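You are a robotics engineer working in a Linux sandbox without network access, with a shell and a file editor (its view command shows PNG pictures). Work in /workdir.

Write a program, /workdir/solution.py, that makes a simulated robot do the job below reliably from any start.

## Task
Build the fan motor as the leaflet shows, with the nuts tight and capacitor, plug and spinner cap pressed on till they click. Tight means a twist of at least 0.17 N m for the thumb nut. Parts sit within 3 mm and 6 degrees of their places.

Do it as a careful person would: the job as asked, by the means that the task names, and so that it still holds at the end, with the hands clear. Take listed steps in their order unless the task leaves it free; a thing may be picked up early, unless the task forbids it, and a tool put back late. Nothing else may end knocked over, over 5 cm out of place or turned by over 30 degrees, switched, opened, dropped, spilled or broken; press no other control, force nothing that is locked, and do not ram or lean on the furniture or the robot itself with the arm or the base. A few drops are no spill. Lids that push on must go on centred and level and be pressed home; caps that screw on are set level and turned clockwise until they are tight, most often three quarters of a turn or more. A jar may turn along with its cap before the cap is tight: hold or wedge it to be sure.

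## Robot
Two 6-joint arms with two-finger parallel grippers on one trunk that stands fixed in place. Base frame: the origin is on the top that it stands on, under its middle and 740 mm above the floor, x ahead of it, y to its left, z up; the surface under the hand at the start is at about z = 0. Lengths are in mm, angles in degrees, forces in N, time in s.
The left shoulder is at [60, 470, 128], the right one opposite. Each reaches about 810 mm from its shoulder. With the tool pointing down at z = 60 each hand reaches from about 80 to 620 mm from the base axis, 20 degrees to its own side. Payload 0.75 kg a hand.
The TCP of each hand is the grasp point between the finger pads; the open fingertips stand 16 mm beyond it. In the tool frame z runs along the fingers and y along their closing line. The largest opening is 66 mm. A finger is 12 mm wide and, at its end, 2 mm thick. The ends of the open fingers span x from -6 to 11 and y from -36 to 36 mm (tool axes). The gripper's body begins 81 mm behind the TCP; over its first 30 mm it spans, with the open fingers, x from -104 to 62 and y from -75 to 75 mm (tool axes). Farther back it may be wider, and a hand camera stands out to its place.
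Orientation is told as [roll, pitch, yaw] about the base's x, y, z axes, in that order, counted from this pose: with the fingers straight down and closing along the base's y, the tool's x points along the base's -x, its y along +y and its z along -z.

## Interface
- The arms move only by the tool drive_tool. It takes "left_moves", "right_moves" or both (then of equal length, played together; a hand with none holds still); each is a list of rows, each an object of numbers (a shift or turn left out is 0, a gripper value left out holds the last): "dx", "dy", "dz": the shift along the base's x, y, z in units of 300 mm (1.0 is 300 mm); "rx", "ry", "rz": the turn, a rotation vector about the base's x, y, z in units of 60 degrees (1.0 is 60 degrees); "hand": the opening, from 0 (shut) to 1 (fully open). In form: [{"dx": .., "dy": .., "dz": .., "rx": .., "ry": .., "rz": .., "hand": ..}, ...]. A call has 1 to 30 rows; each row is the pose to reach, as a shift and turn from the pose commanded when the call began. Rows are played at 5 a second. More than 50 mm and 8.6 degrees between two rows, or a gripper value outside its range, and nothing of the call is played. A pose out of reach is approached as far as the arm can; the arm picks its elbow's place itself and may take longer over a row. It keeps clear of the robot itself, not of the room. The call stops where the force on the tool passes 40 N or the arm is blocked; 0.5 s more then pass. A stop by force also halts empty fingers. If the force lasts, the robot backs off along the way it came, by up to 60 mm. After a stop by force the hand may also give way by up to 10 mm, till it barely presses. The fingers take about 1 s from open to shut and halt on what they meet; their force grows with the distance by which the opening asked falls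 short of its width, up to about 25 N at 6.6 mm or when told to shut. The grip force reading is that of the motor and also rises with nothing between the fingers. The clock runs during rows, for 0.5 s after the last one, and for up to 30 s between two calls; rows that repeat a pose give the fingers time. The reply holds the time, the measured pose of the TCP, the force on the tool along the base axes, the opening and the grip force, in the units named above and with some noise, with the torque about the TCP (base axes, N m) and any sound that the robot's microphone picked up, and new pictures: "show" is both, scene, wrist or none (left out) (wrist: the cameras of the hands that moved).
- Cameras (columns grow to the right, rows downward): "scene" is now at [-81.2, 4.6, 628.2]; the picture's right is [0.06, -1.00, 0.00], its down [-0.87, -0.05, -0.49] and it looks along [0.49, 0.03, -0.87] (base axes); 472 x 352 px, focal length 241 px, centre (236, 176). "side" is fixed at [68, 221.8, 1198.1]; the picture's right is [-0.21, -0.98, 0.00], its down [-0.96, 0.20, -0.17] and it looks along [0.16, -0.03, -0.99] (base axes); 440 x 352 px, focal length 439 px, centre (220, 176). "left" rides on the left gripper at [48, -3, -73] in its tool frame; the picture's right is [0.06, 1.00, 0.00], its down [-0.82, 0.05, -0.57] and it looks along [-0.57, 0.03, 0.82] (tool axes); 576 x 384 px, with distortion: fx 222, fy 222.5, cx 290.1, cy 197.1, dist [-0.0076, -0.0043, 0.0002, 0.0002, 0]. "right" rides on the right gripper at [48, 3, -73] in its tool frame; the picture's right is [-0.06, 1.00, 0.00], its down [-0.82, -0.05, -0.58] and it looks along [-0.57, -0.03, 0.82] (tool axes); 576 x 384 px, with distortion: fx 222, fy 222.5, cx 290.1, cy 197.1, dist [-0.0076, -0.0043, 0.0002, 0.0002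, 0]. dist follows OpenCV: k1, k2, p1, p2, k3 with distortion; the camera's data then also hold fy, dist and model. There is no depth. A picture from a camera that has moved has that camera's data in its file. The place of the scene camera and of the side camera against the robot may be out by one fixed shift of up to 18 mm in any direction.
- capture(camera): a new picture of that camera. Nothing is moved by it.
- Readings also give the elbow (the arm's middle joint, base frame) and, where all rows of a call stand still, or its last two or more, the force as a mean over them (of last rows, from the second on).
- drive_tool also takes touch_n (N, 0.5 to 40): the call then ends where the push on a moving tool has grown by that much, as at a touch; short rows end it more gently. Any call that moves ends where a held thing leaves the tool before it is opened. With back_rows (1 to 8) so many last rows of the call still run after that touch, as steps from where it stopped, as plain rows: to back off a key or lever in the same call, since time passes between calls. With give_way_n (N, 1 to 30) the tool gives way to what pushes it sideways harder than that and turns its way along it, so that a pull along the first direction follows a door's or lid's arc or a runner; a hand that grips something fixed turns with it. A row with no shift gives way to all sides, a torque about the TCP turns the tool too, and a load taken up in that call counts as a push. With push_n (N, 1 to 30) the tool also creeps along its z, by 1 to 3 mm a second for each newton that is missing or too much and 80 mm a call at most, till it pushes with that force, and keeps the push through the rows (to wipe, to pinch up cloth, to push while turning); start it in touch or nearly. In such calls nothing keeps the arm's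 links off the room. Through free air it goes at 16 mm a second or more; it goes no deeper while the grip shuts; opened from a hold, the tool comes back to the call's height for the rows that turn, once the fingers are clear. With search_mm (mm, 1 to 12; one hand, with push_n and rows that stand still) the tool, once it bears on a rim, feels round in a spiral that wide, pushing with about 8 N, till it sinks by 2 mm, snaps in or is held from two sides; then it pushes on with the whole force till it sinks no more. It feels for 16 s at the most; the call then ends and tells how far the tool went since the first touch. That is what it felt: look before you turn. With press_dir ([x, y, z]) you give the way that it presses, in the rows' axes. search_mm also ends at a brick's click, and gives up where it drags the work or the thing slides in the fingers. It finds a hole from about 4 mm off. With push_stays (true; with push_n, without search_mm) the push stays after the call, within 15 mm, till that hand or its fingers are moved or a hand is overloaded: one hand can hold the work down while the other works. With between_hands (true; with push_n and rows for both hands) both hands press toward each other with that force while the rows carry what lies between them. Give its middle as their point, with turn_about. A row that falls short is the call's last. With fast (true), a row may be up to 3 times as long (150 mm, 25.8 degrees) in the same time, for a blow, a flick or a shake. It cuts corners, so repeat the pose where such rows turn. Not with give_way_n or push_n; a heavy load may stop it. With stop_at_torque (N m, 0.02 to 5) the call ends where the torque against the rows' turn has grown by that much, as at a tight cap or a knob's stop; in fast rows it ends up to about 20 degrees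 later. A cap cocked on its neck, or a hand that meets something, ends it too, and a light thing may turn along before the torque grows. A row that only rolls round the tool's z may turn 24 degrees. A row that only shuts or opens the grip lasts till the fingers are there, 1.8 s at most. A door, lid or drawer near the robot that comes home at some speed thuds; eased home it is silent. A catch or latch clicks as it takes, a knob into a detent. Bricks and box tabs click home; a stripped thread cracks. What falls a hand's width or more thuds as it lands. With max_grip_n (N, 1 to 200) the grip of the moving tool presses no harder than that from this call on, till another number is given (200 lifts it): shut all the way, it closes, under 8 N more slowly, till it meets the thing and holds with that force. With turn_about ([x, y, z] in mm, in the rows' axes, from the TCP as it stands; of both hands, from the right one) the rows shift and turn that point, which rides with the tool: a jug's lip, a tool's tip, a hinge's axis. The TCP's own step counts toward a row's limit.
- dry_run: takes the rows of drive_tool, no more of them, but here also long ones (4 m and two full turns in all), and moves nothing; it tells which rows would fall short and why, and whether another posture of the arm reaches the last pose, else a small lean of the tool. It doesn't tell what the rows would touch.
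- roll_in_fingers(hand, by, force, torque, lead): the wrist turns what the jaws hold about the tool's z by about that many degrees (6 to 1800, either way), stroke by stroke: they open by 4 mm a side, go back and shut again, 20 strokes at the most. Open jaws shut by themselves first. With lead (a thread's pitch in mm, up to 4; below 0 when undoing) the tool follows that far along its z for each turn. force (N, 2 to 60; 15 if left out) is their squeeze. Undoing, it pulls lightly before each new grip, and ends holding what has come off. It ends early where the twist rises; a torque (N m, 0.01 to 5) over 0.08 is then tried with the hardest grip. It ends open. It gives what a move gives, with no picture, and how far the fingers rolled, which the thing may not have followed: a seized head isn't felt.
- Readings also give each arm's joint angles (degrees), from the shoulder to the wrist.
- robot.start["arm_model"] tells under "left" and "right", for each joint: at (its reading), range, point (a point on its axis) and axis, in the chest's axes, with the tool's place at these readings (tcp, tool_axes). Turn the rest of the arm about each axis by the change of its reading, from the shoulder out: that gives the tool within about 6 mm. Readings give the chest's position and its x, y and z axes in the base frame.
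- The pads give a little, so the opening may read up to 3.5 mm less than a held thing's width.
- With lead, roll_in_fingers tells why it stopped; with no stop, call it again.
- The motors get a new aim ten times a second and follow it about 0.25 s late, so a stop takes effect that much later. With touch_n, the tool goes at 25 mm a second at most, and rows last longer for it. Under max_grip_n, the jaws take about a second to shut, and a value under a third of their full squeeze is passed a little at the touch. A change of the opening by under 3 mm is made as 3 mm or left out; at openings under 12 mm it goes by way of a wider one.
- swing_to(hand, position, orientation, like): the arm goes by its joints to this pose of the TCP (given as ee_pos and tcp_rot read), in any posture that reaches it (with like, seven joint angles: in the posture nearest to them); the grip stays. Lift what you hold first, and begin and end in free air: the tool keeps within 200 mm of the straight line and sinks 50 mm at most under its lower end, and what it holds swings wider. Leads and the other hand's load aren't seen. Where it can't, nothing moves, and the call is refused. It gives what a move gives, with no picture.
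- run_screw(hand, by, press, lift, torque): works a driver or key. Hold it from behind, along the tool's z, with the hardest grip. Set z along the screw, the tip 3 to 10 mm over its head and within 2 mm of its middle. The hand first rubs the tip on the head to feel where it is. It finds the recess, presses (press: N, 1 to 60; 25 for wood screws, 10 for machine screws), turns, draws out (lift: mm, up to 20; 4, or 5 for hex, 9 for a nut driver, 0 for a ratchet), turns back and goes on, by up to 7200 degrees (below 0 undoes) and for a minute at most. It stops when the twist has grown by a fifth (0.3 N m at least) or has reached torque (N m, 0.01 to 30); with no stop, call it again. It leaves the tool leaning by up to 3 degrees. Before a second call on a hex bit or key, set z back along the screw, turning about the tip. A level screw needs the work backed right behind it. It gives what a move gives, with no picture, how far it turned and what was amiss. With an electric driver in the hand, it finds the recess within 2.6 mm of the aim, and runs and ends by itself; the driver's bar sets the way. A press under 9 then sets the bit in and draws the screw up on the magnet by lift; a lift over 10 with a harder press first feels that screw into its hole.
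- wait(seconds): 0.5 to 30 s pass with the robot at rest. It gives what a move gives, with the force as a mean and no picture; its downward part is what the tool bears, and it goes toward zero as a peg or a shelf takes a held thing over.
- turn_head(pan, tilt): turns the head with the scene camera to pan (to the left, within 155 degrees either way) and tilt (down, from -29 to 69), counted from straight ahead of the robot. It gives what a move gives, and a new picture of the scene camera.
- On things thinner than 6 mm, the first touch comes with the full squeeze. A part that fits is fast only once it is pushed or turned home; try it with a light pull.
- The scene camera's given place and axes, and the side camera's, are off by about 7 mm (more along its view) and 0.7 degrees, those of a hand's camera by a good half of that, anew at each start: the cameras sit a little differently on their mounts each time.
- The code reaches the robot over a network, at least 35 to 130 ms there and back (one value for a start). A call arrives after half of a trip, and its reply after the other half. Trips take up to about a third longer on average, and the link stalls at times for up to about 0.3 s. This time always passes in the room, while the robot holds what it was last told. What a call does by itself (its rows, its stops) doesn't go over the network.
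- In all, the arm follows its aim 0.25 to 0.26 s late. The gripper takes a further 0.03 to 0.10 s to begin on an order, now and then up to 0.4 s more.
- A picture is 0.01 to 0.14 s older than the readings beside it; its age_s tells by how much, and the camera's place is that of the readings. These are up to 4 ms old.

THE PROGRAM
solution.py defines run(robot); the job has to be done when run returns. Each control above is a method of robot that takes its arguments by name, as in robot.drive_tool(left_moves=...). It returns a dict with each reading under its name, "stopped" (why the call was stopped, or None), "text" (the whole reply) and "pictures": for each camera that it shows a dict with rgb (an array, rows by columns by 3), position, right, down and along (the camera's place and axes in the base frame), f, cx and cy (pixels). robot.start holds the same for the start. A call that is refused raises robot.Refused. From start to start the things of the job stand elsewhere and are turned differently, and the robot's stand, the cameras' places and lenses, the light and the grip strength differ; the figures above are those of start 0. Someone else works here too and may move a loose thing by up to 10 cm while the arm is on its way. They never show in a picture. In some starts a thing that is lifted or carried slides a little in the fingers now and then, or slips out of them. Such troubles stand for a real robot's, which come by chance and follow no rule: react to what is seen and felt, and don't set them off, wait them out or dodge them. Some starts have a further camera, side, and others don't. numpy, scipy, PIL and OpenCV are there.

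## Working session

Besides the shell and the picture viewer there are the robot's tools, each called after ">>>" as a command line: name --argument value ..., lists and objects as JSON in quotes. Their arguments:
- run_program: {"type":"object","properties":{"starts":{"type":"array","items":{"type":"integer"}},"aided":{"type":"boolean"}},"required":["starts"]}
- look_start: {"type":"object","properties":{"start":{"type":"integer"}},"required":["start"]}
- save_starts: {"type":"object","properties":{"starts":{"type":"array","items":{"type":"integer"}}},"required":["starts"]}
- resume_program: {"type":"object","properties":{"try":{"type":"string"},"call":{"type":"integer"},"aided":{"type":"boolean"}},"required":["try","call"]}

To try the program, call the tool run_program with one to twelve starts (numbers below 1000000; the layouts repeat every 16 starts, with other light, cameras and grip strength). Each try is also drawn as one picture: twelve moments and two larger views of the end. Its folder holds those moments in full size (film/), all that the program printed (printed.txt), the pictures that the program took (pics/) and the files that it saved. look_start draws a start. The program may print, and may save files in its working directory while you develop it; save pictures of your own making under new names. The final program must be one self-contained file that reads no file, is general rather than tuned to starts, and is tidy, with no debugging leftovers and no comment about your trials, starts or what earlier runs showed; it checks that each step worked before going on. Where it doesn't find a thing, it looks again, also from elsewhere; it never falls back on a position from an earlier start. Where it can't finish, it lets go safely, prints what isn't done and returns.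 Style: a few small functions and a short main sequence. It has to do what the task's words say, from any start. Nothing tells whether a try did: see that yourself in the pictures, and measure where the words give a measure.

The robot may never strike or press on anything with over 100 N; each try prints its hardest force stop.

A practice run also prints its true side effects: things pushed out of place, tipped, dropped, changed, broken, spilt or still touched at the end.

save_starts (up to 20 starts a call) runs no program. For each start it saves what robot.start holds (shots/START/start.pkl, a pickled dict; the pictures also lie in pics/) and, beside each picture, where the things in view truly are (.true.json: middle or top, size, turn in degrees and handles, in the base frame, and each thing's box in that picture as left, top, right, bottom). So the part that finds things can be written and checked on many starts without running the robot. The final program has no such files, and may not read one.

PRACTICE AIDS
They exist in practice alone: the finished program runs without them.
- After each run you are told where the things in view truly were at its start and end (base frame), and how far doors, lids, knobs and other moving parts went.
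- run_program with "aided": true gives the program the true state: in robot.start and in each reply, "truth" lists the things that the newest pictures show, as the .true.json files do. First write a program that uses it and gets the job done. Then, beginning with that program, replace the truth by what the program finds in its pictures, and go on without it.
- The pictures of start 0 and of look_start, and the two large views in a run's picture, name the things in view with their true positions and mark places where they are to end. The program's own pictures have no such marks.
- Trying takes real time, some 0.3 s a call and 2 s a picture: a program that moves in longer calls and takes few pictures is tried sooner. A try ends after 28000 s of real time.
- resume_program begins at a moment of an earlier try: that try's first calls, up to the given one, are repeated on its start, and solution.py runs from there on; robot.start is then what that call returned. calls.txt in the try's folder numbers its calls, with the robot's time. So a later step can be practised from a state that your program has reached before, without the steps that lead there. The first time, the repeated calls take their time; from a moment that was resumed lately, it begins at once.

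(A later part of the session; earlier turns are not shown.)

```bash
cd /workdir; cat src/e_view.py src/f_find.py
```

```text
# ---------------------------------------------------------------- pictures

PAINT_MEANS, PAINT_SPREADS = np.split(np.array(list(COLOURS.values()), np.float32), 2, axis=1)
TO_COLOUR = np.array([[1 / 3, -0.56, 0.83], [1 / 3, -0.27, -1.39], [1 / 3, 0.83, 0.56]], np.float32)


def likeness(colours, paints):
    """From 0 to 1, how well colours agree with paints."""
    off = (colours - PAINT_MEANS[paints]) / PAINT_SPREADS[paints]
    return (1 + np.einsum('...i,...i', off, off) / 9) ** -4


def paint_density(colours):
    """How likely each paint is to show these colours, with the paints along the first axis."""
    paints = np.arange(len(PAINT)).reshape((-1,) + (1,) * (colours.ndim - 1))
    return likeness(colours, paints) / PAINT_SPREADS.prod(axis=1)[paints]


def lens(focal, x, y, fy=None):
    return np.array([(focal, 0, x), (0, fy or focal, y), (0, 0, 1.0)])


class View:
    """A hand camera's picture, with the camera's pose and the part of the picture that the hand leaves free."""

    def __init__(self, arm, picture):
        self.arm, self.read, self.gap = arm, arm.joints - arm.offsets, arm.gap
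        self.lens = lens(picture['f'], picture['cx'], picture['cy'], picture.get('fy'))
        rgb = np.ascontiguousarray(picture['rgb'])
        self.image = cv2.GaussianBlur(cv2.undistort(rgb, self.lens, np.float64(picture.get('dist', [0] * 5))), (0, 0), 0.5)
        self.place()
        self.table = self.table_colour(arm.white)

    def place(self):
        self.tool = self.arm.chain(self.read + self.arm.offsets)[0]
        self.at = self.tool @ self.arm.mount
        self.free = np.ones(self.image.shape[:2], np.uint8)
        for finger in finger_corners(self.gap):
            pixels = np.rint(self.project(apply(self.tool, finger))).astype(np.int32)
            cv2.fillConvexPoly(self.free, cv2.convexHull(pixels), 0)
        self.free = cv2.erode(self.free, np.ones((7, 7), np.uint8), borderValue=0)

    @property
    def hand(self):
        """The fingers and what they hold, as pairs of solid and pose."""
        fingers = [(FINGER, self.tool @ np.diag([1, side, 1, 1]) @ shift(y=self.gap / 2)) for side in (1, -1)]
        return fingers + [(self.arm.load.kind, self.tool @ self.arm.load.at)] if self.arm.load else fingers

    def without(self, things):
        """The free part of the picture, less what shows things higher than the board."""
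        mask = self.free.copy()
        for solid, at in things:
            triangles = solid.facing(at, self.at[:3, 3])
            triangles = triangles[(triangles[..., 2].max(axis=1) > 12.5) | (solid not in (BASE, BOARD))]
            for corners in np.rint(self.project(triangles).clip(-3000, 3000)).astype(np.int32):
                cv2.fillConvexPoly(mask, corners, 0)
        return cv2.erode(mask, None)

    def table_colour(self, white):
        """The commonest colour at the table's level is the table's; a hue known before narrows the choice."""
        below = self.at[:3, 3] * [1, 1, 0] + np.mgrid[-200:200:5, -200:200:5, :1].reshape(3, -1).T
        below = below[self.shows(below) & (below[:, 0] > 50) & (below[:, 0] < 500)]
        colours = np.log(self.sample(self.project(np.r_[below, [self.at[:3, 3]]])[None])[0] + np.float32(10)) @ TO_COLOUR
        warm = (colours[:, 1] < -0.1) & (colours[:, 1] > -0.65)
        near = warm if white is None else np.linalg.norm(colours[:, 1:] - white[1:], axis=1) < 0.08
        return np.median(colours[near], axis=0).astype(np.float32) if near.sum() > 50 or white is None else white

    def colours(self, rgb):
        return np.log(rgb + np.float32(10)) @ TO_COLOUR - self.table

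    def project(self, points):
        pixels = apply(inverse(self.at), points) @ self.lens.T
        return pixels[..., :2] / np.maximum(pixels[..., 2:], 1e-3)

    def sample(self, pixels, image=None):
        """The picture, or a map of the same size, at pixels given as rows by columns by 2."""
        pixels = pixels.clip(-9, 9999).astype(np.float32)
        return cv2.remap(self.image if image is None else image, pixels, None, cv2.INTER_LINEAR)

    def shows(self, points):
        return self.sample(self.project(points)[None], self.free)[0] > 0 if len(points) else np.zeros(0, bool)

    def outline(self, solid, at, others=(), masked=True):
        index, paints = solid.outline(at, self.at, others)
        points = apply(at, solid.points[index])
        seen = self.shows(points) if masked else np.all(np.abs(self.project(points) / self.lens[:2, 2] - 1) < 0.93, axis=1)
        return index[seen], paints[seen]

    def contrast(self, solid, at):
        """Above 0 where the picture is lighter at a solid's light paints than at its dark ones."""
        eye = self.at[:3, 3]
        areas = np.sum(solid.areas * unit(apply(inverse(at), eye) - solid.triangles[:, 0]), axis=1).clip(0)
        points, which = solid.scatter(areas / (np.bincount(solid.paints, areas)[solid.paints] + 20), 400)
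        points = apply(at, points)
        seen = self.shows(points) & ~hidden(points, solid.facing(at, eye), self.at)
        expected = PAINT_MEANS[solid.paints[which], 0]
        lightness = self.colours(self.sample(self.project(points)[None])[0])[:, 0]
        return np.sum((expected - np.sum(expected * seen) / max(seen.sum(), 1)) * lightness * seen) / (seen.sum() + 3)

    def lines(self, points, tangents):
        """Where pieces of edge lie in the picture, the direction to their left, and their length."""
        pixels = self.project(points)
        along = self.project(points + tangents) - pixels
        return pixels, unit(along)[:, ::-1] * [1, -1], np.linalg.norm(along, axis=1)

    def match(self, pixels, normals, paints, spread):
        """How far to its left each piece of edge is found in the picture, and from 0 to 1 how surely."""
        taps = np.arange(-np.ceil(2.5 * spread) - 2, np.ceil(2.5 * spread) + 2.1, 0.5, dtype=np.float32)
        across = pixels[:, None] + taps[:, None] * normals[:, None]
        beside = 0.8 * normals[:, None, ::-1] * [1, -1]
        profile = (self.sample(across + beside).astype(np.float32) + self.sample(across - beside)) / 2
        slope = profile[:, 5:-1] - profile[:, 1:-5]
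        slope = np.sqrt(np.einsum('...i,...i', slope, slope) / 12)
        before, here, after = slope[:, :-2], slope[:, 1:-1], slope[:, 2:]
        row, tap = np.nonzero((here > before) & (here >= after))
        before, here, after = before[row, tap], here[row, tap], after[row, tap]
        offset = taps[tap + 4] + 0.25 * (before - after) / (before - 2 * here + after)
        weight = here ** 2 / (here ** 2 + 16) * np.exp(-0.5 * (offset / spread) ** 2)
        for paint, side in ((paints[row, 0], tap + 7), (paints[row, 1], tap + 1)):
            weight *= np.where(paint < 0, 1, 0.4 + 0.6 * np.sqrt(likeness(self.colours(profile[row, side]), paint)))
        best, order = np.zeros((2, len(pixels))), weight.argsort()
        best[:, row[order]] = offset[order], weight[order]
        return best

    def equations(self, solid, at, outline, spread):
        """The normal equations for the step that nudges a solid onto its edges, and the length of edge that was
        found and that was sought."""
        index, paints = outline
        if not len(index):
            return np.zeros((6, 6)), np.zeros(6), np.zeros(2)
        points = apply(at, solid.points[index])
        pixels, normals, length = self.lines(points, solid.tangents[index] @ at[:3, :3].T)
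        offset, weight = self.match(pixels, normals, paints, spread)
        local = apply(inverse(self.at), points)
        pull = normals * self.lens[0, 0] / local[:, 2:]
        pull = np.c_[pull, -np.sum(pull * local[:, :2], axis=1) / local[:, 2]] @ self.at[:3, :3].T
        slopes = np.c_[pull, np.cross(points - at[:3, 3], pull)]
        weighted = slopes.T * weight * length.clip(0, 3) / (3 * spread ** 2)
        return weighted @ slopes, weighted @ offset, np.array([weight @ length, length.sum()])


Fit = collections.namedtuple('Fit', 'at information share length')


def fit(solid, views, expected, prior, others=(), spreads=(2.5, 2, 1.5, 1.2, 1, 0.8, 0.8), start=None, masked=True):
    """Fits a solid to its edges. Gives its pose as the last view has it (the views' places disagree a little),
    what the pictures tell of that, the share of its edges that was found, and their length in pixels."""
    spring = stiffness(0.8, 0.3) * (1 if len(views) > 1 else 1e6)
    at = expected if start is None else start
    own = [at] * len(views)
    for number, spread in enumerate(spreads):
        if number % 4 == 0:
            outlines = [view.outline(solid, place, others, masked) for view, place in zip(views, own)]
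        terms = [view.equations(solid, place, outline, spread) for view, place, outline in zip(views, own, outlines)]
        gives = [np.linalg.inv(matrix + spring) for matrix, _, _ in terms]
        pulls = [vector + matrix @ difference(place, at) for (matrix, vector, _), place in zip(terms, own)]
        information = sum(spring @ give @ matrix for give, (matrix, _, _) in zip(gives, terms))
        pull = sum(spring @ give @ pull for give, pull in zip(gives, pulls)) + prior @ difference(expected, at)
        step = np.linalg.solve(information + prior, pull)
        own = [nudged(at, give @ (pull + spring @ step)) for give, pull in zip(gives, pulls)]
        at = nudged(at, step)
    found, sought = sum(lengths for _, _, lengths in terms)
    return Fit(own[-1], information, found / (sought + 1e-9), sought)


class Patch:
    """A view turned toward a spot and scaled to a thing's radius, as maps of how much each pixel speaks for an edge
    in each of 8 directions and for each paint. Known things in front of the spot leave it blank."""
    SIZE = 100

    def __init__(self, view, spot, radius, known=()):
        camera, size = aimed(view.at[:3, 3], spot), self.SIZE
        distance = np.linalg.norm(spot - camera[:3, 3])
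        self.pixel = (radius + 5) / 34
        own = lens(distance / self.pixel, size / 2 - 0.5, size / 2 - 0.5)
        self.eye, self.projection = camera[:3, 3], own @ inverse(camera)[:3]
        warp = own @ camera[:3, :3].T @ view.at[:3, :3] @ np.linalg.inv(view.lens)
        rgb = cv2.warpPerspective(view.image, lens(2, 0.5, 0.5) @ warp, (2 * size, 2 * size))
        rgb = cv2.resize(np.float32(rgb), (size, size), interpolation=cv2.INTER_AREA)
        behind, covered = self.scenery(camera, own, distance, radius, known)
        self.free = cv2.erode(cv2.warpPerspective(view.free, warp, (size, size)) * ~covered, None, borderValue=0)
        density = paint_density(view.colours(rgb))
        expected = np.take_along_axis(density, behind[None], 0)[0] + 0.15 * density[:2].sum(0) + 0.1 * density.mean(0)
        paints = np.log((density + 2) / (expected + 2)).clip(-2, 2) / 2
        self.maps = np.float32(np.r_[self.edges(rgb, distance / view.lens[0, 0]), paints] * self.free).ravel()

    def scenery(self, camera, own, distance, radius, known):
        """The paint that known things show at each pixel, and where they stand in front of the spot."""
        grid = np.stack([*np.mgrid[0.5:self.SIZE:2, 0.5:self.SIZE:2][::-1], np.ones((self.SIZE // 2,) * 2)], -1)
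        points = apply(camera, grid.reshape(-1, 3) @ np.linalg.inv(own).T * distance)
        fronts = [solid.front(at, self.eye) for solid, at in known]
        triangles = [apply(at, solid.triangles[front]) for (solid, at), front in zip(known, fronts)]
        paints = np.concatenate([solid.paints[front] for (solid, _), front in zip(known, fronts)] + [[0]])
        ratio, which = cast(points, np.concatenate(triangles + [np.zeros((0, 3, 3))]), camera)
        maps = np.where(ratio > 0, paints[which], 0), ratio > distance / (distance - radius)
        return [m.reshape(grid.shape[:2]).repeat(2, 0).repeat(2, 1) for m in maps]

    def edges(self, rgb, source_pixel):
        gx, gy = (cv2.Sobel(rgb, -1, dx, 1 - dx) * max(source_pixel / self.pixel, 1) / 8 for dx in (1, 0))
        xx, xy, yy = (np.einsum('ijk,ijk->ij', a, b) / 3 for a, b in ((gx, gx), (gx, gy), (gy, gy)))
        maps = []
        for angle in np.arange(8) * np.pi / 8:
            c, s = np.float32([np.cos(angle), np.sin(angle)])
            across = (xx * s * s - 2 * xy * c * s + yy * c * c) / (xx + yy + 1e-3)
            maps.append(cv2.GaussianBlur(cv2.dilate(across ** 4 * (xx + yy) / (xx + yy + 30), None), (0, 0), 1) - 0.45)
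        return maps

    def score(self, solid, poses):
        """How much speaks for a solid at each of a stack of poses: by its edges, by its paints; and how much might."""
        toward = np.einsum('nij,ni->nj', poses[:, :3, :3], self.eye - apply(poses, solid.middle))
        directions, which = np.unique((toward @ DIRECTIONS.T).argmax(axis=1), return_inverse=True)
        points, paints, sizes = (np.array(column)[which] for column in zip(*map(solid.sketch, directions)))
        projection = np.float32(self.projection @ poses)
        local = projection[:, None, :, :3] @ np.swapaxes(points, 2, 3)
        spots = local[:, ::2] + projection[:, None, :, 3:]
        spots = spots[:, :, :2] / spots[:, :, 2:]
        along = local[:, 1, :2] - spots[:, 0] * local[:, 1, 2:]
        bins = np.rint(np.arctan2(along[:, 1], along[:, 0]) * (8 / np.pi)).astype(np.int32) % 8
        spots = (spots + 0.5).clip(0, self.SIZE - 1).astype(np.int32)
        cells = spots[:, :, 1] * self.SIZE + spots[:, :, 0]
        sizes = sizes / [self.pixel, 8 * self.pixel ** 2]
        found = self.maps[np.stack([bins, 8 + paints], axis=1) * self.SIZE ** 2 + cells].mean(axis=2) * sizes
        return np.c_[found, np.sum(self.free.ravel()[cells].mean(axis=2) * sizes, axis=1)]


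def climb(solid, patches, poses, rounds, settle=lambda tried: tried):
    """Random search from a stack of poses. Each round keeps so many, tries so many shaken copies of each, and
    shakes by so many mm and degrees. Gives the poses that are left, the best first."""
    def rate(poses):
        return sum(patch.score(solid, poses)[:, :2].sum(axis=1) for patch in patches)
    scores = rate(poses)
    for keep, copies, mm, degrees in rounds:
        kept = poses[np.argsort(-scores)[:keep]]
        steps = RANDOM.normal(size=(len(kept), copies, 6)) * np.r_[np.ones(3) * mm, np.radians(np.ones(3) * degrees)]
        steps[:, 0] = 0
        steps, parents = steps.reshape(-1, 6), kept.repeat(copies, axis=0)
        rotations = Rotation.from_rotvec(steps[:, 3:]).as_matrix() @ parents[:, :3, :3]
        tried = settle(pose(rotations, apply(parents, solid.middle) + steps[:, :3] - rotations @ solid.middle))
        scores = rate(tried).reshape(len(kept), copies)
        poses, scores = tried[np.arange(len(kept)) * copies + scores.argmax(axis=1)], scores.max(axis=1)
    return poses[np.argsort(-scores)]


# ---------------------------------------------------------------- finding things

class Relief:
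    """How high things stand over each spot of the table."""
    CELL, CORNER, SHAPE = 1.5, np.array([-150, -630]), np.array([600, 980])

    def __init__(self, things, heights=0):
        self.heights = np.zeros(self.SHAPE, np.float32)
        triangles = [solid.facing(at, at[:3, 3] + 1e6 * Z) for solid, at in things]
        triangles = np.concatenate(triangles + [np.zeros((0, 3, 3))])
        corners = np.int32(((triangles[..., :2] - self.CORNER) / self.CELL - 0.5)[..., ::-1] * 16)
        tops = triangles[..., 2].max(axis=1)
        for index in tops.argsort():
            cv2.fillConvexPoly(self.heights, corners[index], tops[index], shift=4)
        self.heights, self.grown = np.maximum(self.heights, heights), {}

    def under(self, points, margin=0):
        """The greatest height within a margin of each point; the least one, for a margin below 0."""
        if margin not in self.grown:
            self.grown[margin] = (cv2.dilate if margin > 0 else cv2.erode)(self.heights, disc(abs(margin) / self.CELL))
        return self.grown[margin][self.cells(points)]

    def cells(self, points):
        return tuple(((points[..., n] - self.CORNER[n]) / self.CELL).astype(np.int32).clip(0, self.SHAPE[n] - 1) for n in (0, 1))

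    def settle(self, kind, poses, free=0.0):
        """The poses, each raised or lowered till it lies within so many mm of resting."""
        points = apply(poses, kind.hull)
        low, high = (np.max(self.under(points, margin) - points[..., 2], axis=-1) for margin in (-3, 3 if free else -3))
        return pose(poses[..., :3, :3], poses[..., :3, 3] + np.clip(0, low - free, high + free)[..., None] * Z)


def disc(radius):
    return cv2.getStructuringElement(cv2.MORPH_ELLIPSE, (2 * int(round(radius)) + 1,) * 2)


class Hints:
    """What the views agree on about a rectangle of the table, apart from the known things: where each paint is,
    and where anything at all stands."""
    LEVELS = (2, 12, 34)

    def __init__(self, views, known, low, high, step=3):
        self.step = step
        self.grid = np.stack(np.meshgrid(*map(np.arange, low, high, [step] * 2), 0, indexing='ij'), -1)[:, :, 0] * 1.0
        ground = Relief(known)
        floor = self.grid + ground.under(self.grid)[..., None].clip(0, 12) * Z
        usual = np.ones((len(PAINT),) + floor.shape[:2], np.float32)
        usual[:2], usual[PAINT['plate']] = 4, np.where(ground.under(self.grid, 3) == 10, 8, 0.3 if known else 4)
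        masks = [view.without(known) for view in views]
        self.maps = np.array([self.agreement(views, masks, floor + level * Z, usual) for level in self.LEVELS])
        self.occupied = np.uint8(np.sum(self.maps[0] * (usual <= 1), axis=0) > 0.3)

    def agreement(self, views, masks, points, usual):
        total, weights = np.zeros_like(usual), np.zeros_like(usual[0])
        for view, mask in zip(views, masks):
            pixels, rays = view.project(points), view.at[:3, 3] - points
            weight = view.sample(pixels, mask) * np.float32(rays[..., 2] * 250 / np.einsum('...i,...i', rays, rays)) ** 2
            seen = weight > 0.05
            density = paint_density(view.colours(view.sample(pixels)[seen])) * usual[:, seen]
            total[:, seen] += weight[seen] * np.sqrt(density / (density.sum(axis=0) + 2))
            weights[seen] += weight[seen]
        return (total / (weights + 0.05)) ** 2

    def forget(self, kind, at):
        footprint = Relief([(kind, at)]).under(self.grid, 4.5) > 0
        self.maps[:, :, footprint], self.occupied[footprint] = 0, 0

    def blobs(self):
        """Where something stands that is more than a speck, where it is large, and the bulk of what is large."""
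        some = cv2.morphologyEx(cv2.morphologyEx(self.occupied, cv2.MORPH_OPEN, disc(1)), cv2.MORPH_CLOSE, disc(2))
        _, labels, stats, _ = cv2.connectedComponentsWithStats(some)
        large = some * (stats[labels, cv2.CC_STAT_AREA] * self.step ** 2 > 4000)
        return some, large, cv2.morphologyEx(large, cv2.MORPH_OPEN, disc(24 / self.step))

    def heights(self):
        """A guess at the height of unknown things, as for a Relief: a large one may be a leaflet on its stand."""
        some, large, _ = self.blobs()
        inward = cv2.distanceTransform(cv2.morphologyEx(large, cv2.MORPH_CLOSE, disc(5)), cv2.DIST_L2, 3) * self.step
        beside_arm = np.hypot(self.grid[..., 0], np.abs(self.grid[..., 1]) - 470) < 240
        heights = np.maximum(some * 40.0, (inward > 0) * (70 + 5 * inward).clip(0, np.where(beside_arm, 130, 330)))
        scale, corner = self.step / Relief.CELL, (self.grid[0, 0, :2] - Relief.CORNER) / Relief.CELL - 0.5
        return cv2.warpAffine(np.float32(heights), np.c_[scale * np.eye(2), corner[::-1]], tuple(Relief.SHAPE[::-1]),
                              flags=cv2.INTER_NEAREST)

    def spots(self, paints, inner, outer):
        """Places with these paints in a ring around them and little beside it, the likeliest first."""
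        rim = max(12, (outer - inner) // 3)
        radius = self.step * np.hypot(*np.indices(disc((outer + rim) / self.step).shape) - round((outer + rim) / self.step))
        band, beside = (inner <= radius) & (radius <= outer), (inner - rim < radius) & (radius < outer + rim)
        kernel = band / band.sum() - 0.6 * (beside & ~band) / (beside & ~band).sum()
        _, large, bulk = self.blobs()
        allowed = 1 - (0.8 * cv2.dilate(large, disc(2)) + 0.2 * bulk) * (outer < 30)
        while True:
            heat = self.maps[:, [PAINT[name] for name in paints]].sum(axis=1).max(axis=0)
            heat = cv2.filter2D(heat, -1, kernel, borderType=cv2.BORDER_REPLICATE) * allowed
            if heat.max() < 0.03:
                return
            spot = self.grid[np.unravel_index(heat.argmax(), heat.shape)]
            allowed[np.linalg.norm(self.grid - spot, axis=2) < outer + 6] = 0
            yield spot


def best_views(views, spot, radius, count):
    """The views that show a spot largest and freest, from differing directions; the best comes last."""
    around = spot + radius * 0.7 * DIRECTIONS[::7]
    rays = np.array([view.at[:3, 3] - spot for view in views])
    merit = np.array([view.shows(around).mean() for view in views]) ** 2 / np.linalg.norm(rays, axis=1)
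    chosen, least = [], max(merit.max() / 5, 1e-4)
    while len(chosen) < count and merit.max() > least:
        chosen.append(merit.argmax())
        merit *= (np.linalg.norm(unit(rays) - unit(rays[chosen[-1]]), axis=1) / 0.4).clip(0, 1)
    return [views[index] for index in chosen[::-1]]


class Part:
    """A thing that was found: its kind, its pose, how well it fits the pictures, and how much of them it explains."""

    def __init__(self, kind, at, quality=0.0, evidence=0.0):
        self.kind, self.at, self.quality, self.evidence = kind, at, quality, evidence

    @property
    def middle(self):
        return apply(self.at, self.kind.middle)

    @property
    def leans(self):
        return np.min((self.at @ self.kind.alike)[:, 2, :3] @ self.kind.downs.T) > -np.cos(np.radians(3))


def rated(kind, fitted, patches, leaning=False):
    edges, paints, possible = sum(patch.score(kind, fitted.at[None])[0] for patch in patches)
    DBG.append((kind.name, leaning, fitted.share, edges / (possible + 100), paints / (possible + 100), possible))
    quality = fitted.share + (edges + paints) / (possible + 100) - 0.04 * leaning
    return Part(kind, fitted.at, quality, (edges + paints) * fitted.share * (0.9 if leaning else 1))


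def posed(kind, views, patches, spot, ground, known, leaning):
    """The pose near a spot in which a kind of thing best explains the views, either at rest or leaning."""
    count, size = 4000 // min(len(kind.alike), 4), kind.radius
    yaws = Rotation.from_rotvec(RANDOM.uniform(0, 2 * np.pi, (count, 1)) * Z).as_matrix()
    rotations = (Rotation.random(count, RANDOM).as_matrix() if leaning else
                 yaws @ np.array(kind.rests)[RANDOM.integers(len(kind.rests), size=count), :3, :3])
    middles = spot + RANDOM.normal(size=(count, 3)) * (size / 5 + 1) * [1, 1, 0]
    rounds = [(keep, copies, size * mm, degrees * np.array([leaning, leaning, 1])) for keep, copies, mm, degrees in
              ((50, 14, 0.1, 10), (20, 20, 0.06, 6), (8, 24, 0.035, 3.5), (3, 24, 0.02, 2))]
    poses = climb(kind, patches, ground.settle(kind, pose(rotations, middles - rotations @ kind.middle)), rounds,
                  lambda tried: ground.settle(kind, tried, 1.5))
    best, prior = (poses[0], stiffness((4, 4, 1), 8)) if leaning else (ground.settle(kind, poses[0]), stiffness((4, 4, 0.3), (0.5, 0.5, 8)))
    return rated(kind, fit(kind, views, best, prior, known, (2, 1.5, 1.2, 1), poses[0]), patches, leaning)


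def recognise(kinds, views, spot, ground, known):
    """The likeliest of these kinds of thing near a spot."""
    radius = max(kind.radius for kind in kinds)
    centre = spot * [1, 1, 0] + (ground.under(spot, -3) + min(radius * 0.6, kinds[0].middle[2])) * Z
    views = best_views(views, centre, radius, 3)
    if not views:
        return Part(kinds[0], pose(position=spot))
    patches = [Patch(view, centre, radius + 4, known) for view in views]
    parts = sorted((posed(kind, views, patches, spot, ground, known, False) for kind in kinds), key=lambda part: -part.evidence)
    uneven = ground.under(parts[0].middle, 24) - ground.under(parts[0].middle, -24) > 2
    if radius < 40 and (uneven or parts[0].quality < 0.7):
        parts += [posed(part.kind, views, patches, spot, ground, known, True) for part in parts[:3] if part.quality > 0.2]
    return max(parts, key=lambda part: part.evidence)


def track(kind, view, expected, prior, known, mm=5, degrees=6):
    """A thing that is expected within so many mm and degrees of a pose, as a view shows it."""
    patch = Patch(view, apply(expected, kind.middle), kind.radius + mm, known)
    rounds = [(1, 300, mm, degrees), (1, 160, mm / 2, degrees / 2), (1, 90, mm / 4, degrees / 4)]
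    starts = expected, climb(kind, [patch], expected[None], rounds)[0]
    return max((rated(kind, fit(kind, [view], expected, prior, known, start=start), [patch]) for start in starts),
               key=lambda part: part.quality)


def find_in(view, kind, poses):
    """The fit of a large thing in a view whose own place is only roughly known, near one of these poses."""
    patch = Patch(view, apply(poses[len(poses) // 2], kind.middle), 1.1 * kind.radius)
    at = climb(kind, [patch], poses, [(20, 20, 5, (2.5, 2.5, 4)), (6, 40, 3, 2), (3, 50, 1.5, 1)])[0]
    return fit(kind, [view], at, stiffness(10, 4), spreads=WIDE)


def find_fixed(kind, views, guesses, mm, degrees):
    """The pose of the base or the board, which stand flat. Each guess is a set of poses at one spot."""
    grid = np.linspace(-mm, mm, 13)
    shaken = np.array([shift(x, y) @ turn(Z, yaw) for x in grid for y in grid for yaw in np.linspace(-degrees, degrees, 11)])
    for poses in guesses:
        near = best_views(views, poses[0][:3, 3], kind.radius, 3)
        fits = [[find_in(view, kind, at @ shaken) for view in near] for at in poses]
        best = max(fits, key=lambda row: sum(f.share + view.contrast(kind, f.at) for f, view in zip(row, near)))
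        DBG.append(np.round([np.mean([f.share + view.contrast(kind, f.at) for f, view in zip(row, near)]) for row in fits], 2))
        if near and np.mean([f.share for f in best]) > 0.27:
            at = np.median([f.at for f in best], axis=0)
            return shift(*at[:2, 3]) @ turn(Z, np.degrees(np.arctan2(at[1, 0], at[0, 0])))
    raise Unfinished(f'the {kind.name} was not found')


WIDE = (5, 4, 3, 2.5, 2, 1.5, 1.2, 1, 0.8, 0.8)
DBG = []
```

```bash
cd /workdir; cat tools/sl.sh tools/mk.sh tools/devlog.py; ls tools; ls runs/012_start0 | head -30
```

```text
#!/bin/bash
# sl.sh RUN FROM TO : compact log
sed -n "/STEP $2 /,/STEP $3 /p" /workdir/runs/$1/dev.txt | grep -v "${4:-trim off\|base share\|fitting\|STOP stopped in row 2\|  hold \|spot}" | sed 's/stopped in row [0-9]* (\(left\|right\) hand): //; s/; the commanded.*measured one//; s/; the comm.*//; s/  */ /g; s/\[ /[/g' | cut -c1-${5:-170}
#!/bin/bash
# usage: mk.sh exp/e4.py
cd /workdir; cat src/*.py tools/devlog.py $1 > solution.py


# ---- dev only
import pickle as _pickle, time as _time, traceback as _tb, glob as _glob, os as _os
cv2.setNumThreads(1)
class Logged:
    def __init__(s, robot):
        global _R
        _R = s; s.r = robot; s.start = robot.start; s.Refused = robot.Refused; s.f = open('log.pkl', 'wb'); s.n = 0; s.t = robot.start.get('time_s', 0); s.dump('start', {}, robot.start)
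    def dump(s, name, kw, o):
        o = dict(o); o['pictures'] = {k: {a: b for a, b in v.items() if a != 'rgb'} for k, v in o.get('pictures', {}).items()}
        _pickle.dump((name, kw, o), s.f); s.f.flush()
    def __getattr__(s, name):
        def call(**kw):
            o = getattr(s.r, name)(**kw); s.n += 1; s.dump(name, kw, o); s.t = o.get('time_s', s.t); s.last = o
            if o.get('stopped') and 'as much as was asked' not in o['stopped']: log('   STOP', o['stopped'][:170])
            return o
        return call
_LOG = open('dev.txt', 'w') if not globals().get('OFFLINE') else None
_R = None
def log(*a):
    print(*([f'[{_R.n} {_R.t:.0f}s]'] if _R else []), *a, file=_LOG, flush=True)
np.set_printoptions(precision=2, suppress=True, linewidth=220)
DEG = np.array([1, 1, 1, 57.2958, 57.2958, 57.2958])
def _kinds(): return {k.name: k for k in globals().values() if isinstance(k, Kind)}
def state_of(bench):
    parts = lambda L: [(p.kind.name, p.at, p.quality, p.evidence) for p in L]
    return dict(arms=[{k: v for k, v in vars(a).items() if k not in ('robot', 'reply')} for a in bench.arms], working=bench.working.side,
                fixed={k.name: v for k, v in bench.fixed.items()}, built=parts(bench.built), loose=parts(bench.loose), clutter=np.uint16(bench.clutter))
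def checkpoint(bench, tag, **more):
    import zlib
    open(f'cp_{_R.n}_{tag}.z', 'wb').write(zlib.compress(_pickle.dumps(dict(state_of(bench), t=_R.t, **more))))
def restored(robot, needed, path):
    import zlib
    d = _pickle.loads(zlib.decompress(open(path, 'rb').read())); K = _kinds(); b = Bench.__new__(Bench); b.needed = collections.Counter(needed); b.arms = []
    for v in d['arms']:
        a = Arm.__new__(Arm); vars(a).update(v); a.robot = robot; a.reply = dict(robot.start, pictures={}); b.arms.append(a)
    b.arms = tuple(b.arms); b.left, b.right = b.arms; b.working = b.left if d['working'] == 'left' else b.right
    b.fixed = {K[k]: v for k, v in d['fixed'].items()}; b.built, b.loose = ([Part(K[p[0]], *p[1:]) for p in d[k]] for k in ('built', 'loose')); b.clutter = np.float32(d['clutter'])
    return b, d
_ND = [0]
def dump(view, items, tag, others=None):
    if _R is None: return
    _ND[0] += 1; s, a = items[0]; sc = 3 if s.radius < 40 else 2 if s.radius < 80 else 1.25
    im = cv2.resize(cv2.convertScaleAbs(view.image[..., ::-1], alpha=1.25), None, fx=sc, fy=sc, interpolation=cv2.INTER_CUBIC)
    idx = view.outline(s, a, view.hand[:2] if others is None else others, False)[0]; uv = (view.project(apply(a, s.points[idx])) + 0.5) * sc - 0.5
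    for u, v in uv.clip(-99, 9999): cv2.circle(im, (int(u * 16), int(v * 16)), 7, (0, 255, 0), -1, cv2.LINE_AA, 4)
    c = np.median(uv, axis=0) if len(uv) else np.array([288, 192]) * sc
    im = np.ascontiguousarray(cv2.getRectSubPix(im, (400, 400), tuple(np.float64(c.round().clip(0, 2000) + .5)))[::-1, ::-1])
    cv2.putText(im, f'{_R.n} {tag} {s.name}', (4, 16), 0, .55, (255, 255, 255), 2); cv2.imwrite(f'd_{_ND[0]:03d}_{tag}.jpg', im)
_FP = {0: [340.1, 102.3], 1: [340.1, 100.8], 2: [342.8, 91.7], 4: [330.0, 128.9], 5: [353.8, 350.1], 6: [337.8, 108.3], 7: [308.3, 173.9], 8: [312.6, 167.1], 9: [311.7, 168.6], 10: [344.0, 86.4], 11: [345.8, 78.7], 12: [345.6, 235.8], 13: [342.3, 94.2], 14: [396.1, 470.5], 15: [339.5, 245.5]}
def which(robot): return min(_FP, key=lambda s: np.linalg.norm(np.subtract(_FP[s], robot.start["left_ee_pos"][:2])))
def off_place(arm, place): return f"{difference(inverse(place) @ arm.tool @ arm.load.at, np.eye(4)) * DEG} push {arm.push}"
def off_truth(point):
    T = (getattr(_R, 'last', None) or {}).get('truth') or []
    T = T.get('things', []) if isinstance(T, dict) else T
    if not T: return ''
    t = min(T, key=lambda t: np.linalg.norm(np.subtract(t.get('centre', t.get('top')), point)))
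    return f"TRUE {np.subtract(t.get('centre', t.get('top')), point).round(1)} tilt {t.get('tilt')}"
SPOIL = [0]
def spoil(step):
    a = RANDOM.uniform(0, 6.28); log('   spoiled by', SPOIL[0] * np.array([np.cos(a), np.sin(a)])) if SPOIL[0] else None
    return shift(SPOIL[0] * np.cos(a), SPOIL[0] * np.sin(a))
an1.py
an2.py
an3.py
an4.py
cal0.py
cal1.py
cal2.py
cal3.py
calls.py
det1.py
det2.py
dev.py
devlog.py
dm.py
dry.py
ed.py
f1.py
f2.py
f3.py
f4.py
f_arm.py
f_base.py
f_base2.py
f_base3.py
f_base4.py
f_fing.py
fake.py
gt.py
jf.py
jf2.py
jf3.py
kin.py
logs.py
m_base.py
m_board.py
m_board2.py
m_board3.py
m_fing.py
m_parts.py
m_pole.py
mk.sh
mont.py
occ.py
paint.py
pv.py
q1.py
q2.py
q3.py
q4.py
rp.py
shots.py
show.py
sl.sh
sv.py
t1.py
t2.py
t3.py
t4.py
t5.py
t6.py
t7.py
t8.py
t9.py
tcal.py
trims.py
vis0.py
calls.txt
cp_111_s0.z
cp_151_s6.z
cp_172_s7.z
cp_212_s16.z
cp_234_s17.z
cp_361_s18.z
cp_75_survey.z
d_001_refit.jpg
d_002_hold.jpg
d_003_hold.jpg
d_004_refit.jpg
d_005_refit.jpg
d_006_hold.jpg
d_007_hold.jpg
d_008_base.jpg
d_009_base.jpg
d_010_built.jpg
d_011_refit.jpg
d_012_hold.jpg
d_013_hold.jpg
d_014_refit.jpg
d_015_refit.jpg
d_016_hold.jpg
d_017_hold.jpg
d_018_base.jpg
d_019_base.jpg
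d_020_built.jpg
d_021_refit.jpg
d_022_hold.jpg
```

```bash
cd /workdir; for r in 012_start0 012_start6; do echo == $r; tools/sl.sh $r 0 6 'trim off\|fitting\|spot\|refit' 210; done
```

```text
== 012_start0
[75 328s] STEP 0 bearing cpu 68
[75 328s] plan bearing [333.34 -165.61 15.67] move right cost 4.3 lean 0 width 30 tool tilt 0 [inf inf 5.9 4.26]
[79 366s] at grip [-0.35 -0.03 -0.51 -0.02 0.24 -0.33] push 2.0
[80 368s] gripped gap 28.7 (width 30.0) force 25.4
[81 370s] hold bearing gap 28.7 len 723 [0.44 0.43 0.44 0.17 0.14] [-0.21 0.83 -0.38 0.14 0.3 0.02] TRUE [-0.2 3.8 0.8] tilt 0
[81 370s] put bearing cost [1.03] at [134. -66. 0.] axis [-0. 0. 1.]
[83 380s] hold bearing gap 28.7 len 722 [0.51 0.51 0.51 0.5 0.2 ] [0.1 0.01 -0.06 0.14 0.45 0.01] TRUE [-2.6 3. -0.4] tilt 1
[86 384s] down [-0.31 -0.42 0.52 -0.19 0. -0. ] push 0.4
[88 387s] plan bearing [133.95 -67.05 4.03] direct left cost 0.4 lean 0 width 30 tool tilt 0 [inf 0.43]
[97 414s] at grip [0.12 0.45 1.13 -0.17 -0.15 -0.13] push -1.2
[98 415s] gripped gap 28.7 (width 30.0) force 25.0
[99 417s] hold bearing gap 28.7 len 703 [0.59 0.58 0.58 0.33 0.19] [-0.47 0.24 0.18 -0.61 1.08 0.02] TRUE [-1.2 1.4 2. ] tilt 1
[102 428s] hold bearing gap 28.7 len 697 [0.58 0.58 0.59 0.58 0.22] [-0.21 -0.08 0.18 0.86 -0.81 0.06] TRUE [-2.4 1.3 0.2] tilt 1
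[102 428s] base share 0.45 len 4784 [-0.24 0.92 1.1 -0.11 -0.26 -0.01]
[104 430s] over rim 2 [0.12 -0.65 4.47 -0.54 -0.04 0.16] push -1.4
[106 433s] dipped True [-1.85 0.17 1.91 -0.04 0.75 0.05] push -1.6
[107 444s] sought [8.14 6.62 1.67 -0.36 0.41 -0.34] push 6.8 {'stopped': None, 'the left tool went since the first touch': [8.1, 8.0, 0.5]} head pan, tilt: [3.3, 60.5]
[109 446s] lowered True [7.77 6.83 0.54 -0.06 0.21 -0.33] push 1.6
[111 449s] base share 0.45 len 5267 [-0.29 0.55 1.44 -0.18 -0.04 -0.03]
[111 449s] RESULT bearing True tight q 0.12 [-0.89 0.31 0.29 -0.03 -0.74 0.05] free q 0.74 [7.56 6.63 1.78 -1.66 1.04 -0.97] TRUE [5.7 9.2 4.4] tilt 0
[111 449s] STEP 6 rotor cpu 79
== 012_start6
[76 325s] STEP 0 bearing cpu 72
[76 325s] plan bearing [226.38 158.44 4.28] move left cost 4.0 lean 15 width 30 tool tilt 15 [inf 3.97 6.54 inf]
[80 364s] at grip [0.13 0.46 0.5 0.17 0.01 0.07] push 1.5
[81 366s] gripped gap 28.5 (width 30.0) force 33.7
[82 368s] hold bearing gap 28.5 len 624 [0.48 0.47 0.49 0.39 0.2 ] [-0.14 0.07 0.08 0.8 0.67 -0.08] TRUE [-2.3 1.1 0.8] tilt 1
[82 368s] put bearing cost [inf] at [227.33 158.27 -0.21] axis [-0. -0. 1.]
[83 372s] hold bearing gap 28.5 len 623 [0.49 0.49 0.49 0.4 0.19] [-0.08 0.02 0.13 -0.21 -0.12 0.01] TRUE [-1.9 1. -0. ] tilt 1
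[86 376s] down [0.27 -0.4 -0.08 -0.42 -0. -0.03] push 2.7
[88 378s] plan bearing [226.97 162.35 4.14] move left cost 3.8 lean 15 width 30 tool tilt 15 [inf inf 3.79 6.52]
[93 390s] at grip [-0.06 -0.81 -0.52 -0.18 -0.2 0.06] push 1.0
[94 392s] gripped gap 28.1 (width 30.0) force 32.6
[95 394s] hold bearing gap 28.1 len 606 [0.46 0.44 0.46 0.27 0.15] [-0.36 0.02 -0.03 0.99 0.2 -0.15] TRUE [-2.3 1.8 0.1] tilt 0
[95 394s] put bearing cost [inf] at [226.86 162.6 -0.45] axis [0.01 -0. 1. ]
[96 398s] hold bearing gap 28.1 len 606 [0.48 0.46 0.48 0.36 0.19] [0.07 0.07 -0.08 -0.21 0.19 0.06] TRUE [-2.1 1.6 0.4] tilt 0
[99 402s] down [1.18 -1.06 0.13 -0.26 -0.3 0.15] push 1.8
[101 405s] plan bearing [229.89 164.01 4.63] move left cost 3.9 lean 15 width 30 tool tilt 15 [inf inf 3.95 16.73]
[104 414s] at grip [-0.3 0.09 -0.49 0.06 -0.11 0.02] push 1.6
[105 415s] gripped gap 28.1 (width 30.0) force 33.4
[106 417s] hold bearing gap 28.1 len 606 [0.48 0.48 0.32 0.47 0.2 ] [1.11 0.05 0.09 0.94 0.72 -0.02] TRUE [-2.4 0.6 0.7] tilt 1
[106 417s] put bearing cost [0.41] at [164. 168. 0.] axis [0. -0. 1.]
[108 426s] hold bearing gap 28.1 len 605 [0.43 0.43 0.43 0.35 0.21] [-0.14 0.01 0.26 0.1 -0.26 -0.03] TRUE [-1.5 2.1 0.7] tilt 1
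[111 430s] down [0.93 -0.09 -0.19 -0.1 0.06 0.18] push 3.4
[113 433s] plan bearing [164.4 168.29 4.23] direct left cost 0.3 lean 0 width 30 tool tilt 0 [inf 0.34]
[116 440s] at grip [-0.54 -0.17 -0.22 -0.1 0.12 0.23] push 1.8
[117 441s] gripped gap 28.9 (width 30.0) force 32.8
[118 443s] hold bearing gap 28.9 len 691 [0.42 0.43 0.43 0.17 0.16] [-0.48 0.13 0.23 0.23 0.78 -0.09] TRUE [-2. 1.5 0.4] tilt 1
[120 451s] hold bearing gap 28.9 len 695 [0.46 0.46 0.46 0.33 0.17] [-0.07 -0.02 0. 0.08 -0.7 -0.13] TRUE [-1.7 0.1 1.3] tilt 1
[120 451s] base share 0.40 len 4797 [-0.29 -0.2 0.72 -0.03 -0.18 0.03]
[120 451s] spoiled by [-1.43 0.45]
[123 454s] over rim 2 [0.61 -0.84 5.47 -0.34 -0.56 -0.3 ] push 1.4
[125 457s] dipped True [-1.62 1.09 2.64 0.5 0.3 -0.31] push -0.5
[126 474s] sought [3.05 0.02 0.52 -0.18 0.92 -0.01] push 1.6 {'stopped': None, 'the left tool went since the first touch': [2.1, 1.2, -1.1]} head pan, tilt: [13.2, 61.5]
[128 477s] base share 0.41 len 5299 [-0.18 -0.14 0.75 -0.13 -0.08 -0.06]
[128 477s] RESULT bearing True tight q 0.59 [-0.17 0.23 -0.46 -0.03 1.99 -0.04] free q 0.69 [1.29 0.21 -3.16 0.17 -1.33 0.06] TRUE [-1.4 0.3 0.4] tilt 0
[128 477s] STEP 6 rotor cpu 97
```

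```bash
cd /workdir; for r in 012_start2 012_start10 012_start12; do echo == $r; sed -n '/STEP 0 /,/RESULT bearing/p' runs/$r/dev.txt | grep 'over rim\|dipped\|lowered\|sought\|RESULT\|spoil\|STOP' | sed 's/  */ /g; s/\[ /[/g' | cut -c1-260; done
```

```text
== 012_start2
[150 535s] over rim 2 [-0.16 -0.31 5.24 -0.08 -0.71 -0.22] push -1.5
[152 538s] dipped True [-1.75 1.99 2.16 0.74 -0.13 -0.01] push -1.0
[153 556s] sought [-2.93 0.75 0.21 -0.32 -0.32 -1.19] push 9.3 {'stopped': None, 'the left tool went since the first touch': [-1.2, 0.0, -1.0]} head pan, tilt: [15.9, 64.5]
[155 559s] RESULT bearing True tight q 0.56 [-0.13 2.18 -0.09 0.66 0.8 0. ] free q 0.73 [-1.37 3.5 0.36 8.33 6.79 -1.28] TRUE [-0.6 4.4 2.4] tilt 12
== 012_start10
[164 600s] spoiled by [0.25 -1.48]
[168 605s] over rim 2 [0.79 -1.09 5.5 -0.24 -0.22 0.11] push 0.3
[170 607s] dipped True [-0.16 -0.3 3.98 0.27 0.27 0.14] push -0.7
[171 625s] sought [2.17 0.24 1.16 0.44 -0.81 3.78] push 9.5 {'stopped': None, 'the left tool went since the first touch': [1.2, 0.9, -1.5]} head pan, tilt: [15.1, 67.5]
[173 627s] lowered True [2.64 -0.79 0.72 0.03 -0.8 0.37] push 2.5
[175 630s] RESULT bearing True tight q 0.45 [1.69 0.1 0.02 -0.04 0.32 -0. ] free q 0.46 [-0.65 -1.32 -0.43 -8.04 7.71 -1.14] TRUE [1.4 3.1 2.4] tilt 11
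== 012_start12
[269 784s] over rim 2 [0.65 -0.23 4.44 -0.14 -0.12 -0.13] push 0.5
[271 786s] dipped True [1.33 -1.03 3.96 -0.24 -0.22 -0.12] push 0.9
[272 795s] sought [1.39 -12.06 3.47 -1.42 -1.58 1.07] push 13.0 {'stopped': None, 'the left tool went since the first touch': [-2.2, -8.7, -0.6]} head pan, tilt: [19.0, 63.9]
[274 798s] lowered True [-0.36 -12.07 -0.27 -1.06 -0.74 0.25] push 1.2
[276 801s] RESULT bearing True tight q 0.14 [-0.42 -3.82 0.07 0.86 0.17 0.01] free q 0.67 [-0.17 -10.43 -2.2 7.14 -4.75 -1.49] TRUE [0.5 -7.4 4.4] tilt 0
```

```bash
cd /workdir; f(){ grep 'STEP\|over rim\|dipped\|lowered\|sought\|RESULT\|spoil\|STOP\|MISHAP\|UNFIN\|CRASH\|pressed\|rolled' runs/$1/dev.txt | sed "s/  */ /g; s/\[ /[/g; s/head pan.*//; s/'stopped': None, //; s/the left tool went since the first touch/went/" | cut -c1-${2:-200}; }; for r in 012_start1 012_start8; do echo == $r; f $r 420; done
```

```text
== 012_start1
[80 353s] STEP 1 stator yoke cpu 78
[89 405s] spoiled by [-1.17 0.27]
[93 410s] over rim 67.9 [0.27 -0.35 70.13 -0.08 -0.35 0.15] push -5.6
[95 412s] dipped False [0.35 -0.5 62. 0.68 0.03 0.13] push -5.7
[97 417s] lowered True [0.54 -0.07 0.28 -0.05 -0.07 0.14] push -2.2
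[99 420s] RESULT stator yoke True tight q 0.64 [-0.77 0.09 0.11 0.06 -0.03 -0.01] free q 0.64 [-0.78 0.09 0.12 0.06 -0.02 -0.01] TRUE [-6.4 -3.5 -0.1] tilt 0
[99 420s] STEP 2 red pole cpu 80
[107 445s] spoiled by [0.22 1.18]
[111 450s] over rim 37.5 [0.26 0.06 40.08 -0.06 0.25 0.15] push -2.1
[113 452s] dipped False [0.22 0.69 32.09 0.66 -0.43 0.23] push -0.2
[115 454s] lowered True [-0.2 0.43 25.47 0.26 0.06 0.1 ] push -2.2
[116 464s] STOP stopped in row 2 (left hand): it sank and bears again, or is held from two sides; the commanded pose is now the measured one
[116 464s] sought [0.56 -2.15 3.16 1.33 -2.4 0.12] push -0.1 {'stopped': 'stopped in row 2 (left hand): it sank and bears again, or is held from two sides; the commanded pose is now the measured one', 'went': [3.8, -1.8, -22.5]} stopped in row 2 (left hand): it sank and bears again, or is held from two sides; the commanded pose is now the measured one
[118 466s] lowered False [-1.42 -3.49 -0.2 -0.63 0.86 0.01] push 0.8
[120 469s] RESULT red pole True tight q 0.67 [-0.79 -0.52 -0.09 0.2 -0.69 -0.04] free q 0.68 [-0.81 -0.96 -0.91 -0.01 -0.68 -0.09] TRUE [-4.2 -4.2 -0.1] tilt 0
[120 469s] STEP 3 red pole cpu 86
[152 549s] spoiled by [1.2 0.06]
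[156 554s] over rim 37.5 [0.22 -0.02 40.05 0.34 -0.29 -0.26] push -1.8
[158 556s] dipped False [-1. -0.69 32.2 -0.29 0.59 -0.27] push -1.2
[160 560s] lowered True [-0.96 -1.16 -0.63 0.01 -0.13 0.01] push -1.1
[162 563s] RESULT red pole True tight q 0.66 [0.28 -0.11 -0.17 0.39 -0.53 -0.34] free q 0.66 [0.34 -0.32 -1.04 0.53 -0.57 -0.36] TRUE [-5.9 -3.3 -0.1] tilt 0
[162 563s] STEP 4 yellow pole cpu 96
[171 593s] spoiled by [0.54 -1.07]
[176 598s] over rim 37.5 [-0.39 -0.89 40.3 -0.34 0.53 0.03] push -0.9
[178 601s] dipped False [-1.17 -0.46 29.54 0.64 1.46 0.05] push -1.6
[180 603s] lowered True [-1.37 0.52 27.84 0.64 1.26 0.13] push -1.8
[181 611s] STOP stopped in row 2 (left hand): it sank and bears again, or is held from two sides; the commanded pose is now the measured one
[181 611s] sought [0.14 -0.81 9.33 0.14 0.26 0.24] push -1.4 {'stopped': 'stopped in row 2 (left hand): it sank and bears again, or is held from two sides; the commanded pose is now the measured one', 'went': [-1.1, 0.3, -17.3]} stopped in row 2 (left hand): it sank and bears again, or is held from two sides; the commanded pose is now the measured one
[183 613s] lowered True [0.34 -0.92 8.22 -0.05 0.05 0.23] push -1.2
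[184 627s] STOP stopped in row 2 (left hand): it sank and bears again, or is held from two sides; the commanded pose is now the measured one
[184 627s] sought [0.11 -0.76 0.97 -0.38 0.35 0.9 ] push 2.7 {'stopped': 'stopped in row 2 (left hand): it sank and bears again, or is held from two sides; the commanded pose is now the measured one', 'went': [0.1, 0.4, -6.8]} stopped in row 2 (left hand): it sank and bears again, or is held from two sides; the commanded pose is now the measured one
[186 630s] RESULT yellow pole True tight q 0.62 [0.24 -1.01 0. 0.63 -1.07 -0.62] free q 0.65 [0.63 -1.03 -0.03 0.65 -1.55 -1. ] TRUE [-5. -4.5 -0.1] tilt 2
[186 630s] STEP 5 yellow pole cpu 101
[217 716s] spoiled by [-0.95 -0.74]
[221 721s] over rim 37.5 [-0.83 0.31 40.36 -0.04 0.24 -0.09] push -1.8
[223 723s] dipped False [-1.59 0.18 33.1 -0.73 0.01 -0.09] push 0.1
[225 726s] lowered True [-1.85 -0.28 26.27 -0.43 0.12 0.18] push -1.4
[226 736s] STOP stopped in row 2 (left hand): it sank and bears again, or is held from two sides; the commanded pose is now the measured one
[226 736s] sought [-8.64 3.58 -0.81 -0.41 -0.41 0.02] push 6.0 {'stopped': 'stopped in row 2 (left hand): it sank and bears again, or is held from two sides; the commanded pose is now the measured one', 'went': [6.3, -2.6, -26.7]} stopped in row 2 (left hand): it sank and bears again, or is held from two sides; the commanded pose is now the measured one
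[228 739s] RESULT yellow pole True tight q 0.49 [-4.55 1.07 0. -1.3 -1.9 0.6 ] free q 0.54 [-7.44 -0.61 0.3 -3.13 1.32 0.34] TRUE [2.2 -4.6 -1.1] tilt 4
== 012_start8
[81 350s] STEP 1 stator yoke cpu 71
[84 387s] MISHAP the stator yoke is no longer where it was
[98 426s] over rim 67.9 [0.08 0.37 70.31 -0.33 -0.2 -0.03] push -5.0
[100 429s] dipped False [-0.1 0.46 62.99 0.39 0.35 -0.02] push -5.0
[102 434s] lowered True [-0.16 0.46 0.2 0.08 -0.05 0.4 ] push -0.2
[104 437s] RESULT stator yoke True tight q 0.68 [0.13 0.03 0.07 0.05 0.05 0.37] free q 0.67 [0.13 0.03 0.08 0.04 0.04 0.38] TRUE [-1.6 -1.3 -0.1] tilt 0
[104 437s] STEP 9 end shield cpu 77
[119 470s] over rim 41.9 [0.04 0.61 44.94 -0.28 0. -0.06] push -1.5
[121 473s] dipped True [-0.53 1.42 42.28 0.13 0.59 -0.06] push -1.4
[122 483s] STOP stopped in row 2 (left hand): it sank and bears again, or is held from two sides; the commanded pose is now the measured one
[122 483s] sought [6.76 9.67 26.32 1.34 0.61 2.28] push 2.1 {'stopped': 'stopped in row 2 (left hand): it sank and bears again, or is held from two sides; the commanded pose is now the measured one', 'went': [6.6, 8.0, -15.7]} stopped in row 2 (left hand): it sank and bears again, or is held from two sides; the commanded pose is now the measured one
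[124 486s] lowered True [7.34 8.78 26.48 0.84 0.2 1.79] push -2.5
[125 499s] STOP stopped in row 2 (left hand): it sank and bears again, or is held from two sides; the commanded pose is now the measured one
[125 499s] sought [4.89 10.48 18.19 1.09 -1.58 2.93] push 0.8 {'stopped': 'stopped in row 2 (left hand): it sank and bears again, or is held from two sides; the commanded pose is now the measured one', 'went': [-4.5, 2.2, -8.5]} stopped in row 2 (left hand): it sank and bears again, or is held from two sides; the commanded pose is now the measured one
[127 501s] lowered True [7.44 8.79 13.86 -0.25 -1.71 1.98] push 0.9
[128 518s] sought [10.21 10.26 10.24 -0.42 -2.63 0.01] push 7.0 {'went': [1.7, 1.5, -3.4]} 
[130 520s] lowered True [10.36 10.3 9.75 -0.23 -2.54 -0.4 ] push 8.1
[131 522s] MISHAP the end shield would not go in
[149 562s] over rim 41.9 [-0.43 0.02 44.79 -0.45 0.09 -0.34] push -1.5
[151 564s] dipped False [-0.55 0.28 36.36 0.37 0.87 -0.32] push -0.5
[153 568s] lowered True [-0. 0.9 -1.02 0.18 -0.15 -0.19] push -2.5
[155 570s] RESULT end shield True tight q 0.84 [-0.44 0.54 0.41 -0.02 -0.26 0.05] free q 0.83 [-0.43 0.55 0.44 -0.02 -0.26 0.05] TRUE [-1.6 -0.3 -0.6] tilt 0
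[155 570s] STEP 10 thumb nut cpu 85
[170 610s] over rim 10.8 [-0.37 -0.43 13.83 0.11 -0.17 -0.4 ] push -1.1
[172 612s] dipped False [0.64 -0.7 7.83 0.42 0.15 -0.38] push 4.4
[174 614s] lowered True [1.41 -0.22 2.34 0.3 0.08 -0.07] push -2.0
[175 679s] rolled [-0.11 -0.26 21.7 ] roll 23 gap 34.8 None None ['time_s: 679.1', 'fingers rolled: 900.0', 'strokes: 7']
[176 743s] rolled [0.6 -0.44 20.99] roll 25 gap 32.8 None None ['time_s: 743.0', 'fingers rolled: 900.0', 'strokes: 7']
[177 819s] STOP the twist at the wrist rose to the torque asked for
[177 819s] rolled [0.62 -0.35 20.3 ] roll -145 gap 65.6 the twist at the wrist rose to the torque asked for None ['time_s: 819.1', 'fingers rolled: 704.0', 'strokes: 6', 'stopped: the twist at the wrist rose to the torque asked for']
[179 822s] RESULT thumb nut True tight q 0.93 [-0.61 -0.01 -0.09 0.12 0. -0.04] free q 1.04 [-5.05 -0.55 -4.31 -1.77 11.78 -1.16] TRUE [-1.1 -1.2 -0.5] tilt 0
[179 822s] STEP 11 thumb nut cpu 98
[188 848s] MISHAP the fingers missed the thumb nut
[219 947s] over rim 10.8 [-0.39 -0.37 13.71 -0.14 0.01 -0.03] push 0.6
[221 950s] dipped False [0.06 -0.16 4.85 0.76 -1.01 -0.12] push 3.6
[223 952s] lowered True [0.16 0.01 4.82 0.18 -0.42 -0.21] push -1.8
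[224 1010s] rolled [0.95 0.88 20.94] roll 14 gap 32.8 None None ['time_s: 1010.2', 'fingers rolled: 900.0', 'strokes: 7']
[225 1069s] rolled [0.87 0.68 18.62] roll 18 gap 32.8 None None ['time_s: 1069.0', 'fingers rolled: 900.0', 'strokes: 7']
[226 1123s] STOP the twist at the wrist rose to the torque asked for
[226 1123s] rolled [4.25 -2.42 16.32] roll -85 gap 53.5 the twist at the wrist rose to the torque asked for None ['time_s: 1123.2', 'fingers rolled: 490.0', 'strokes: 6', 'stopped: the twist at the wrist rose to the torque asked for']
[228 1126s] RESULT thumb nut True tight q 1.02 [-0.38 0.53 -0.18 -0.48 -1.16 0.07] free q 1.01 [-0.79 0.87 -1.82 -0.82 -1.84 0.24] TRUE [-1.7 -0.8 -0.5] tilt 0
```

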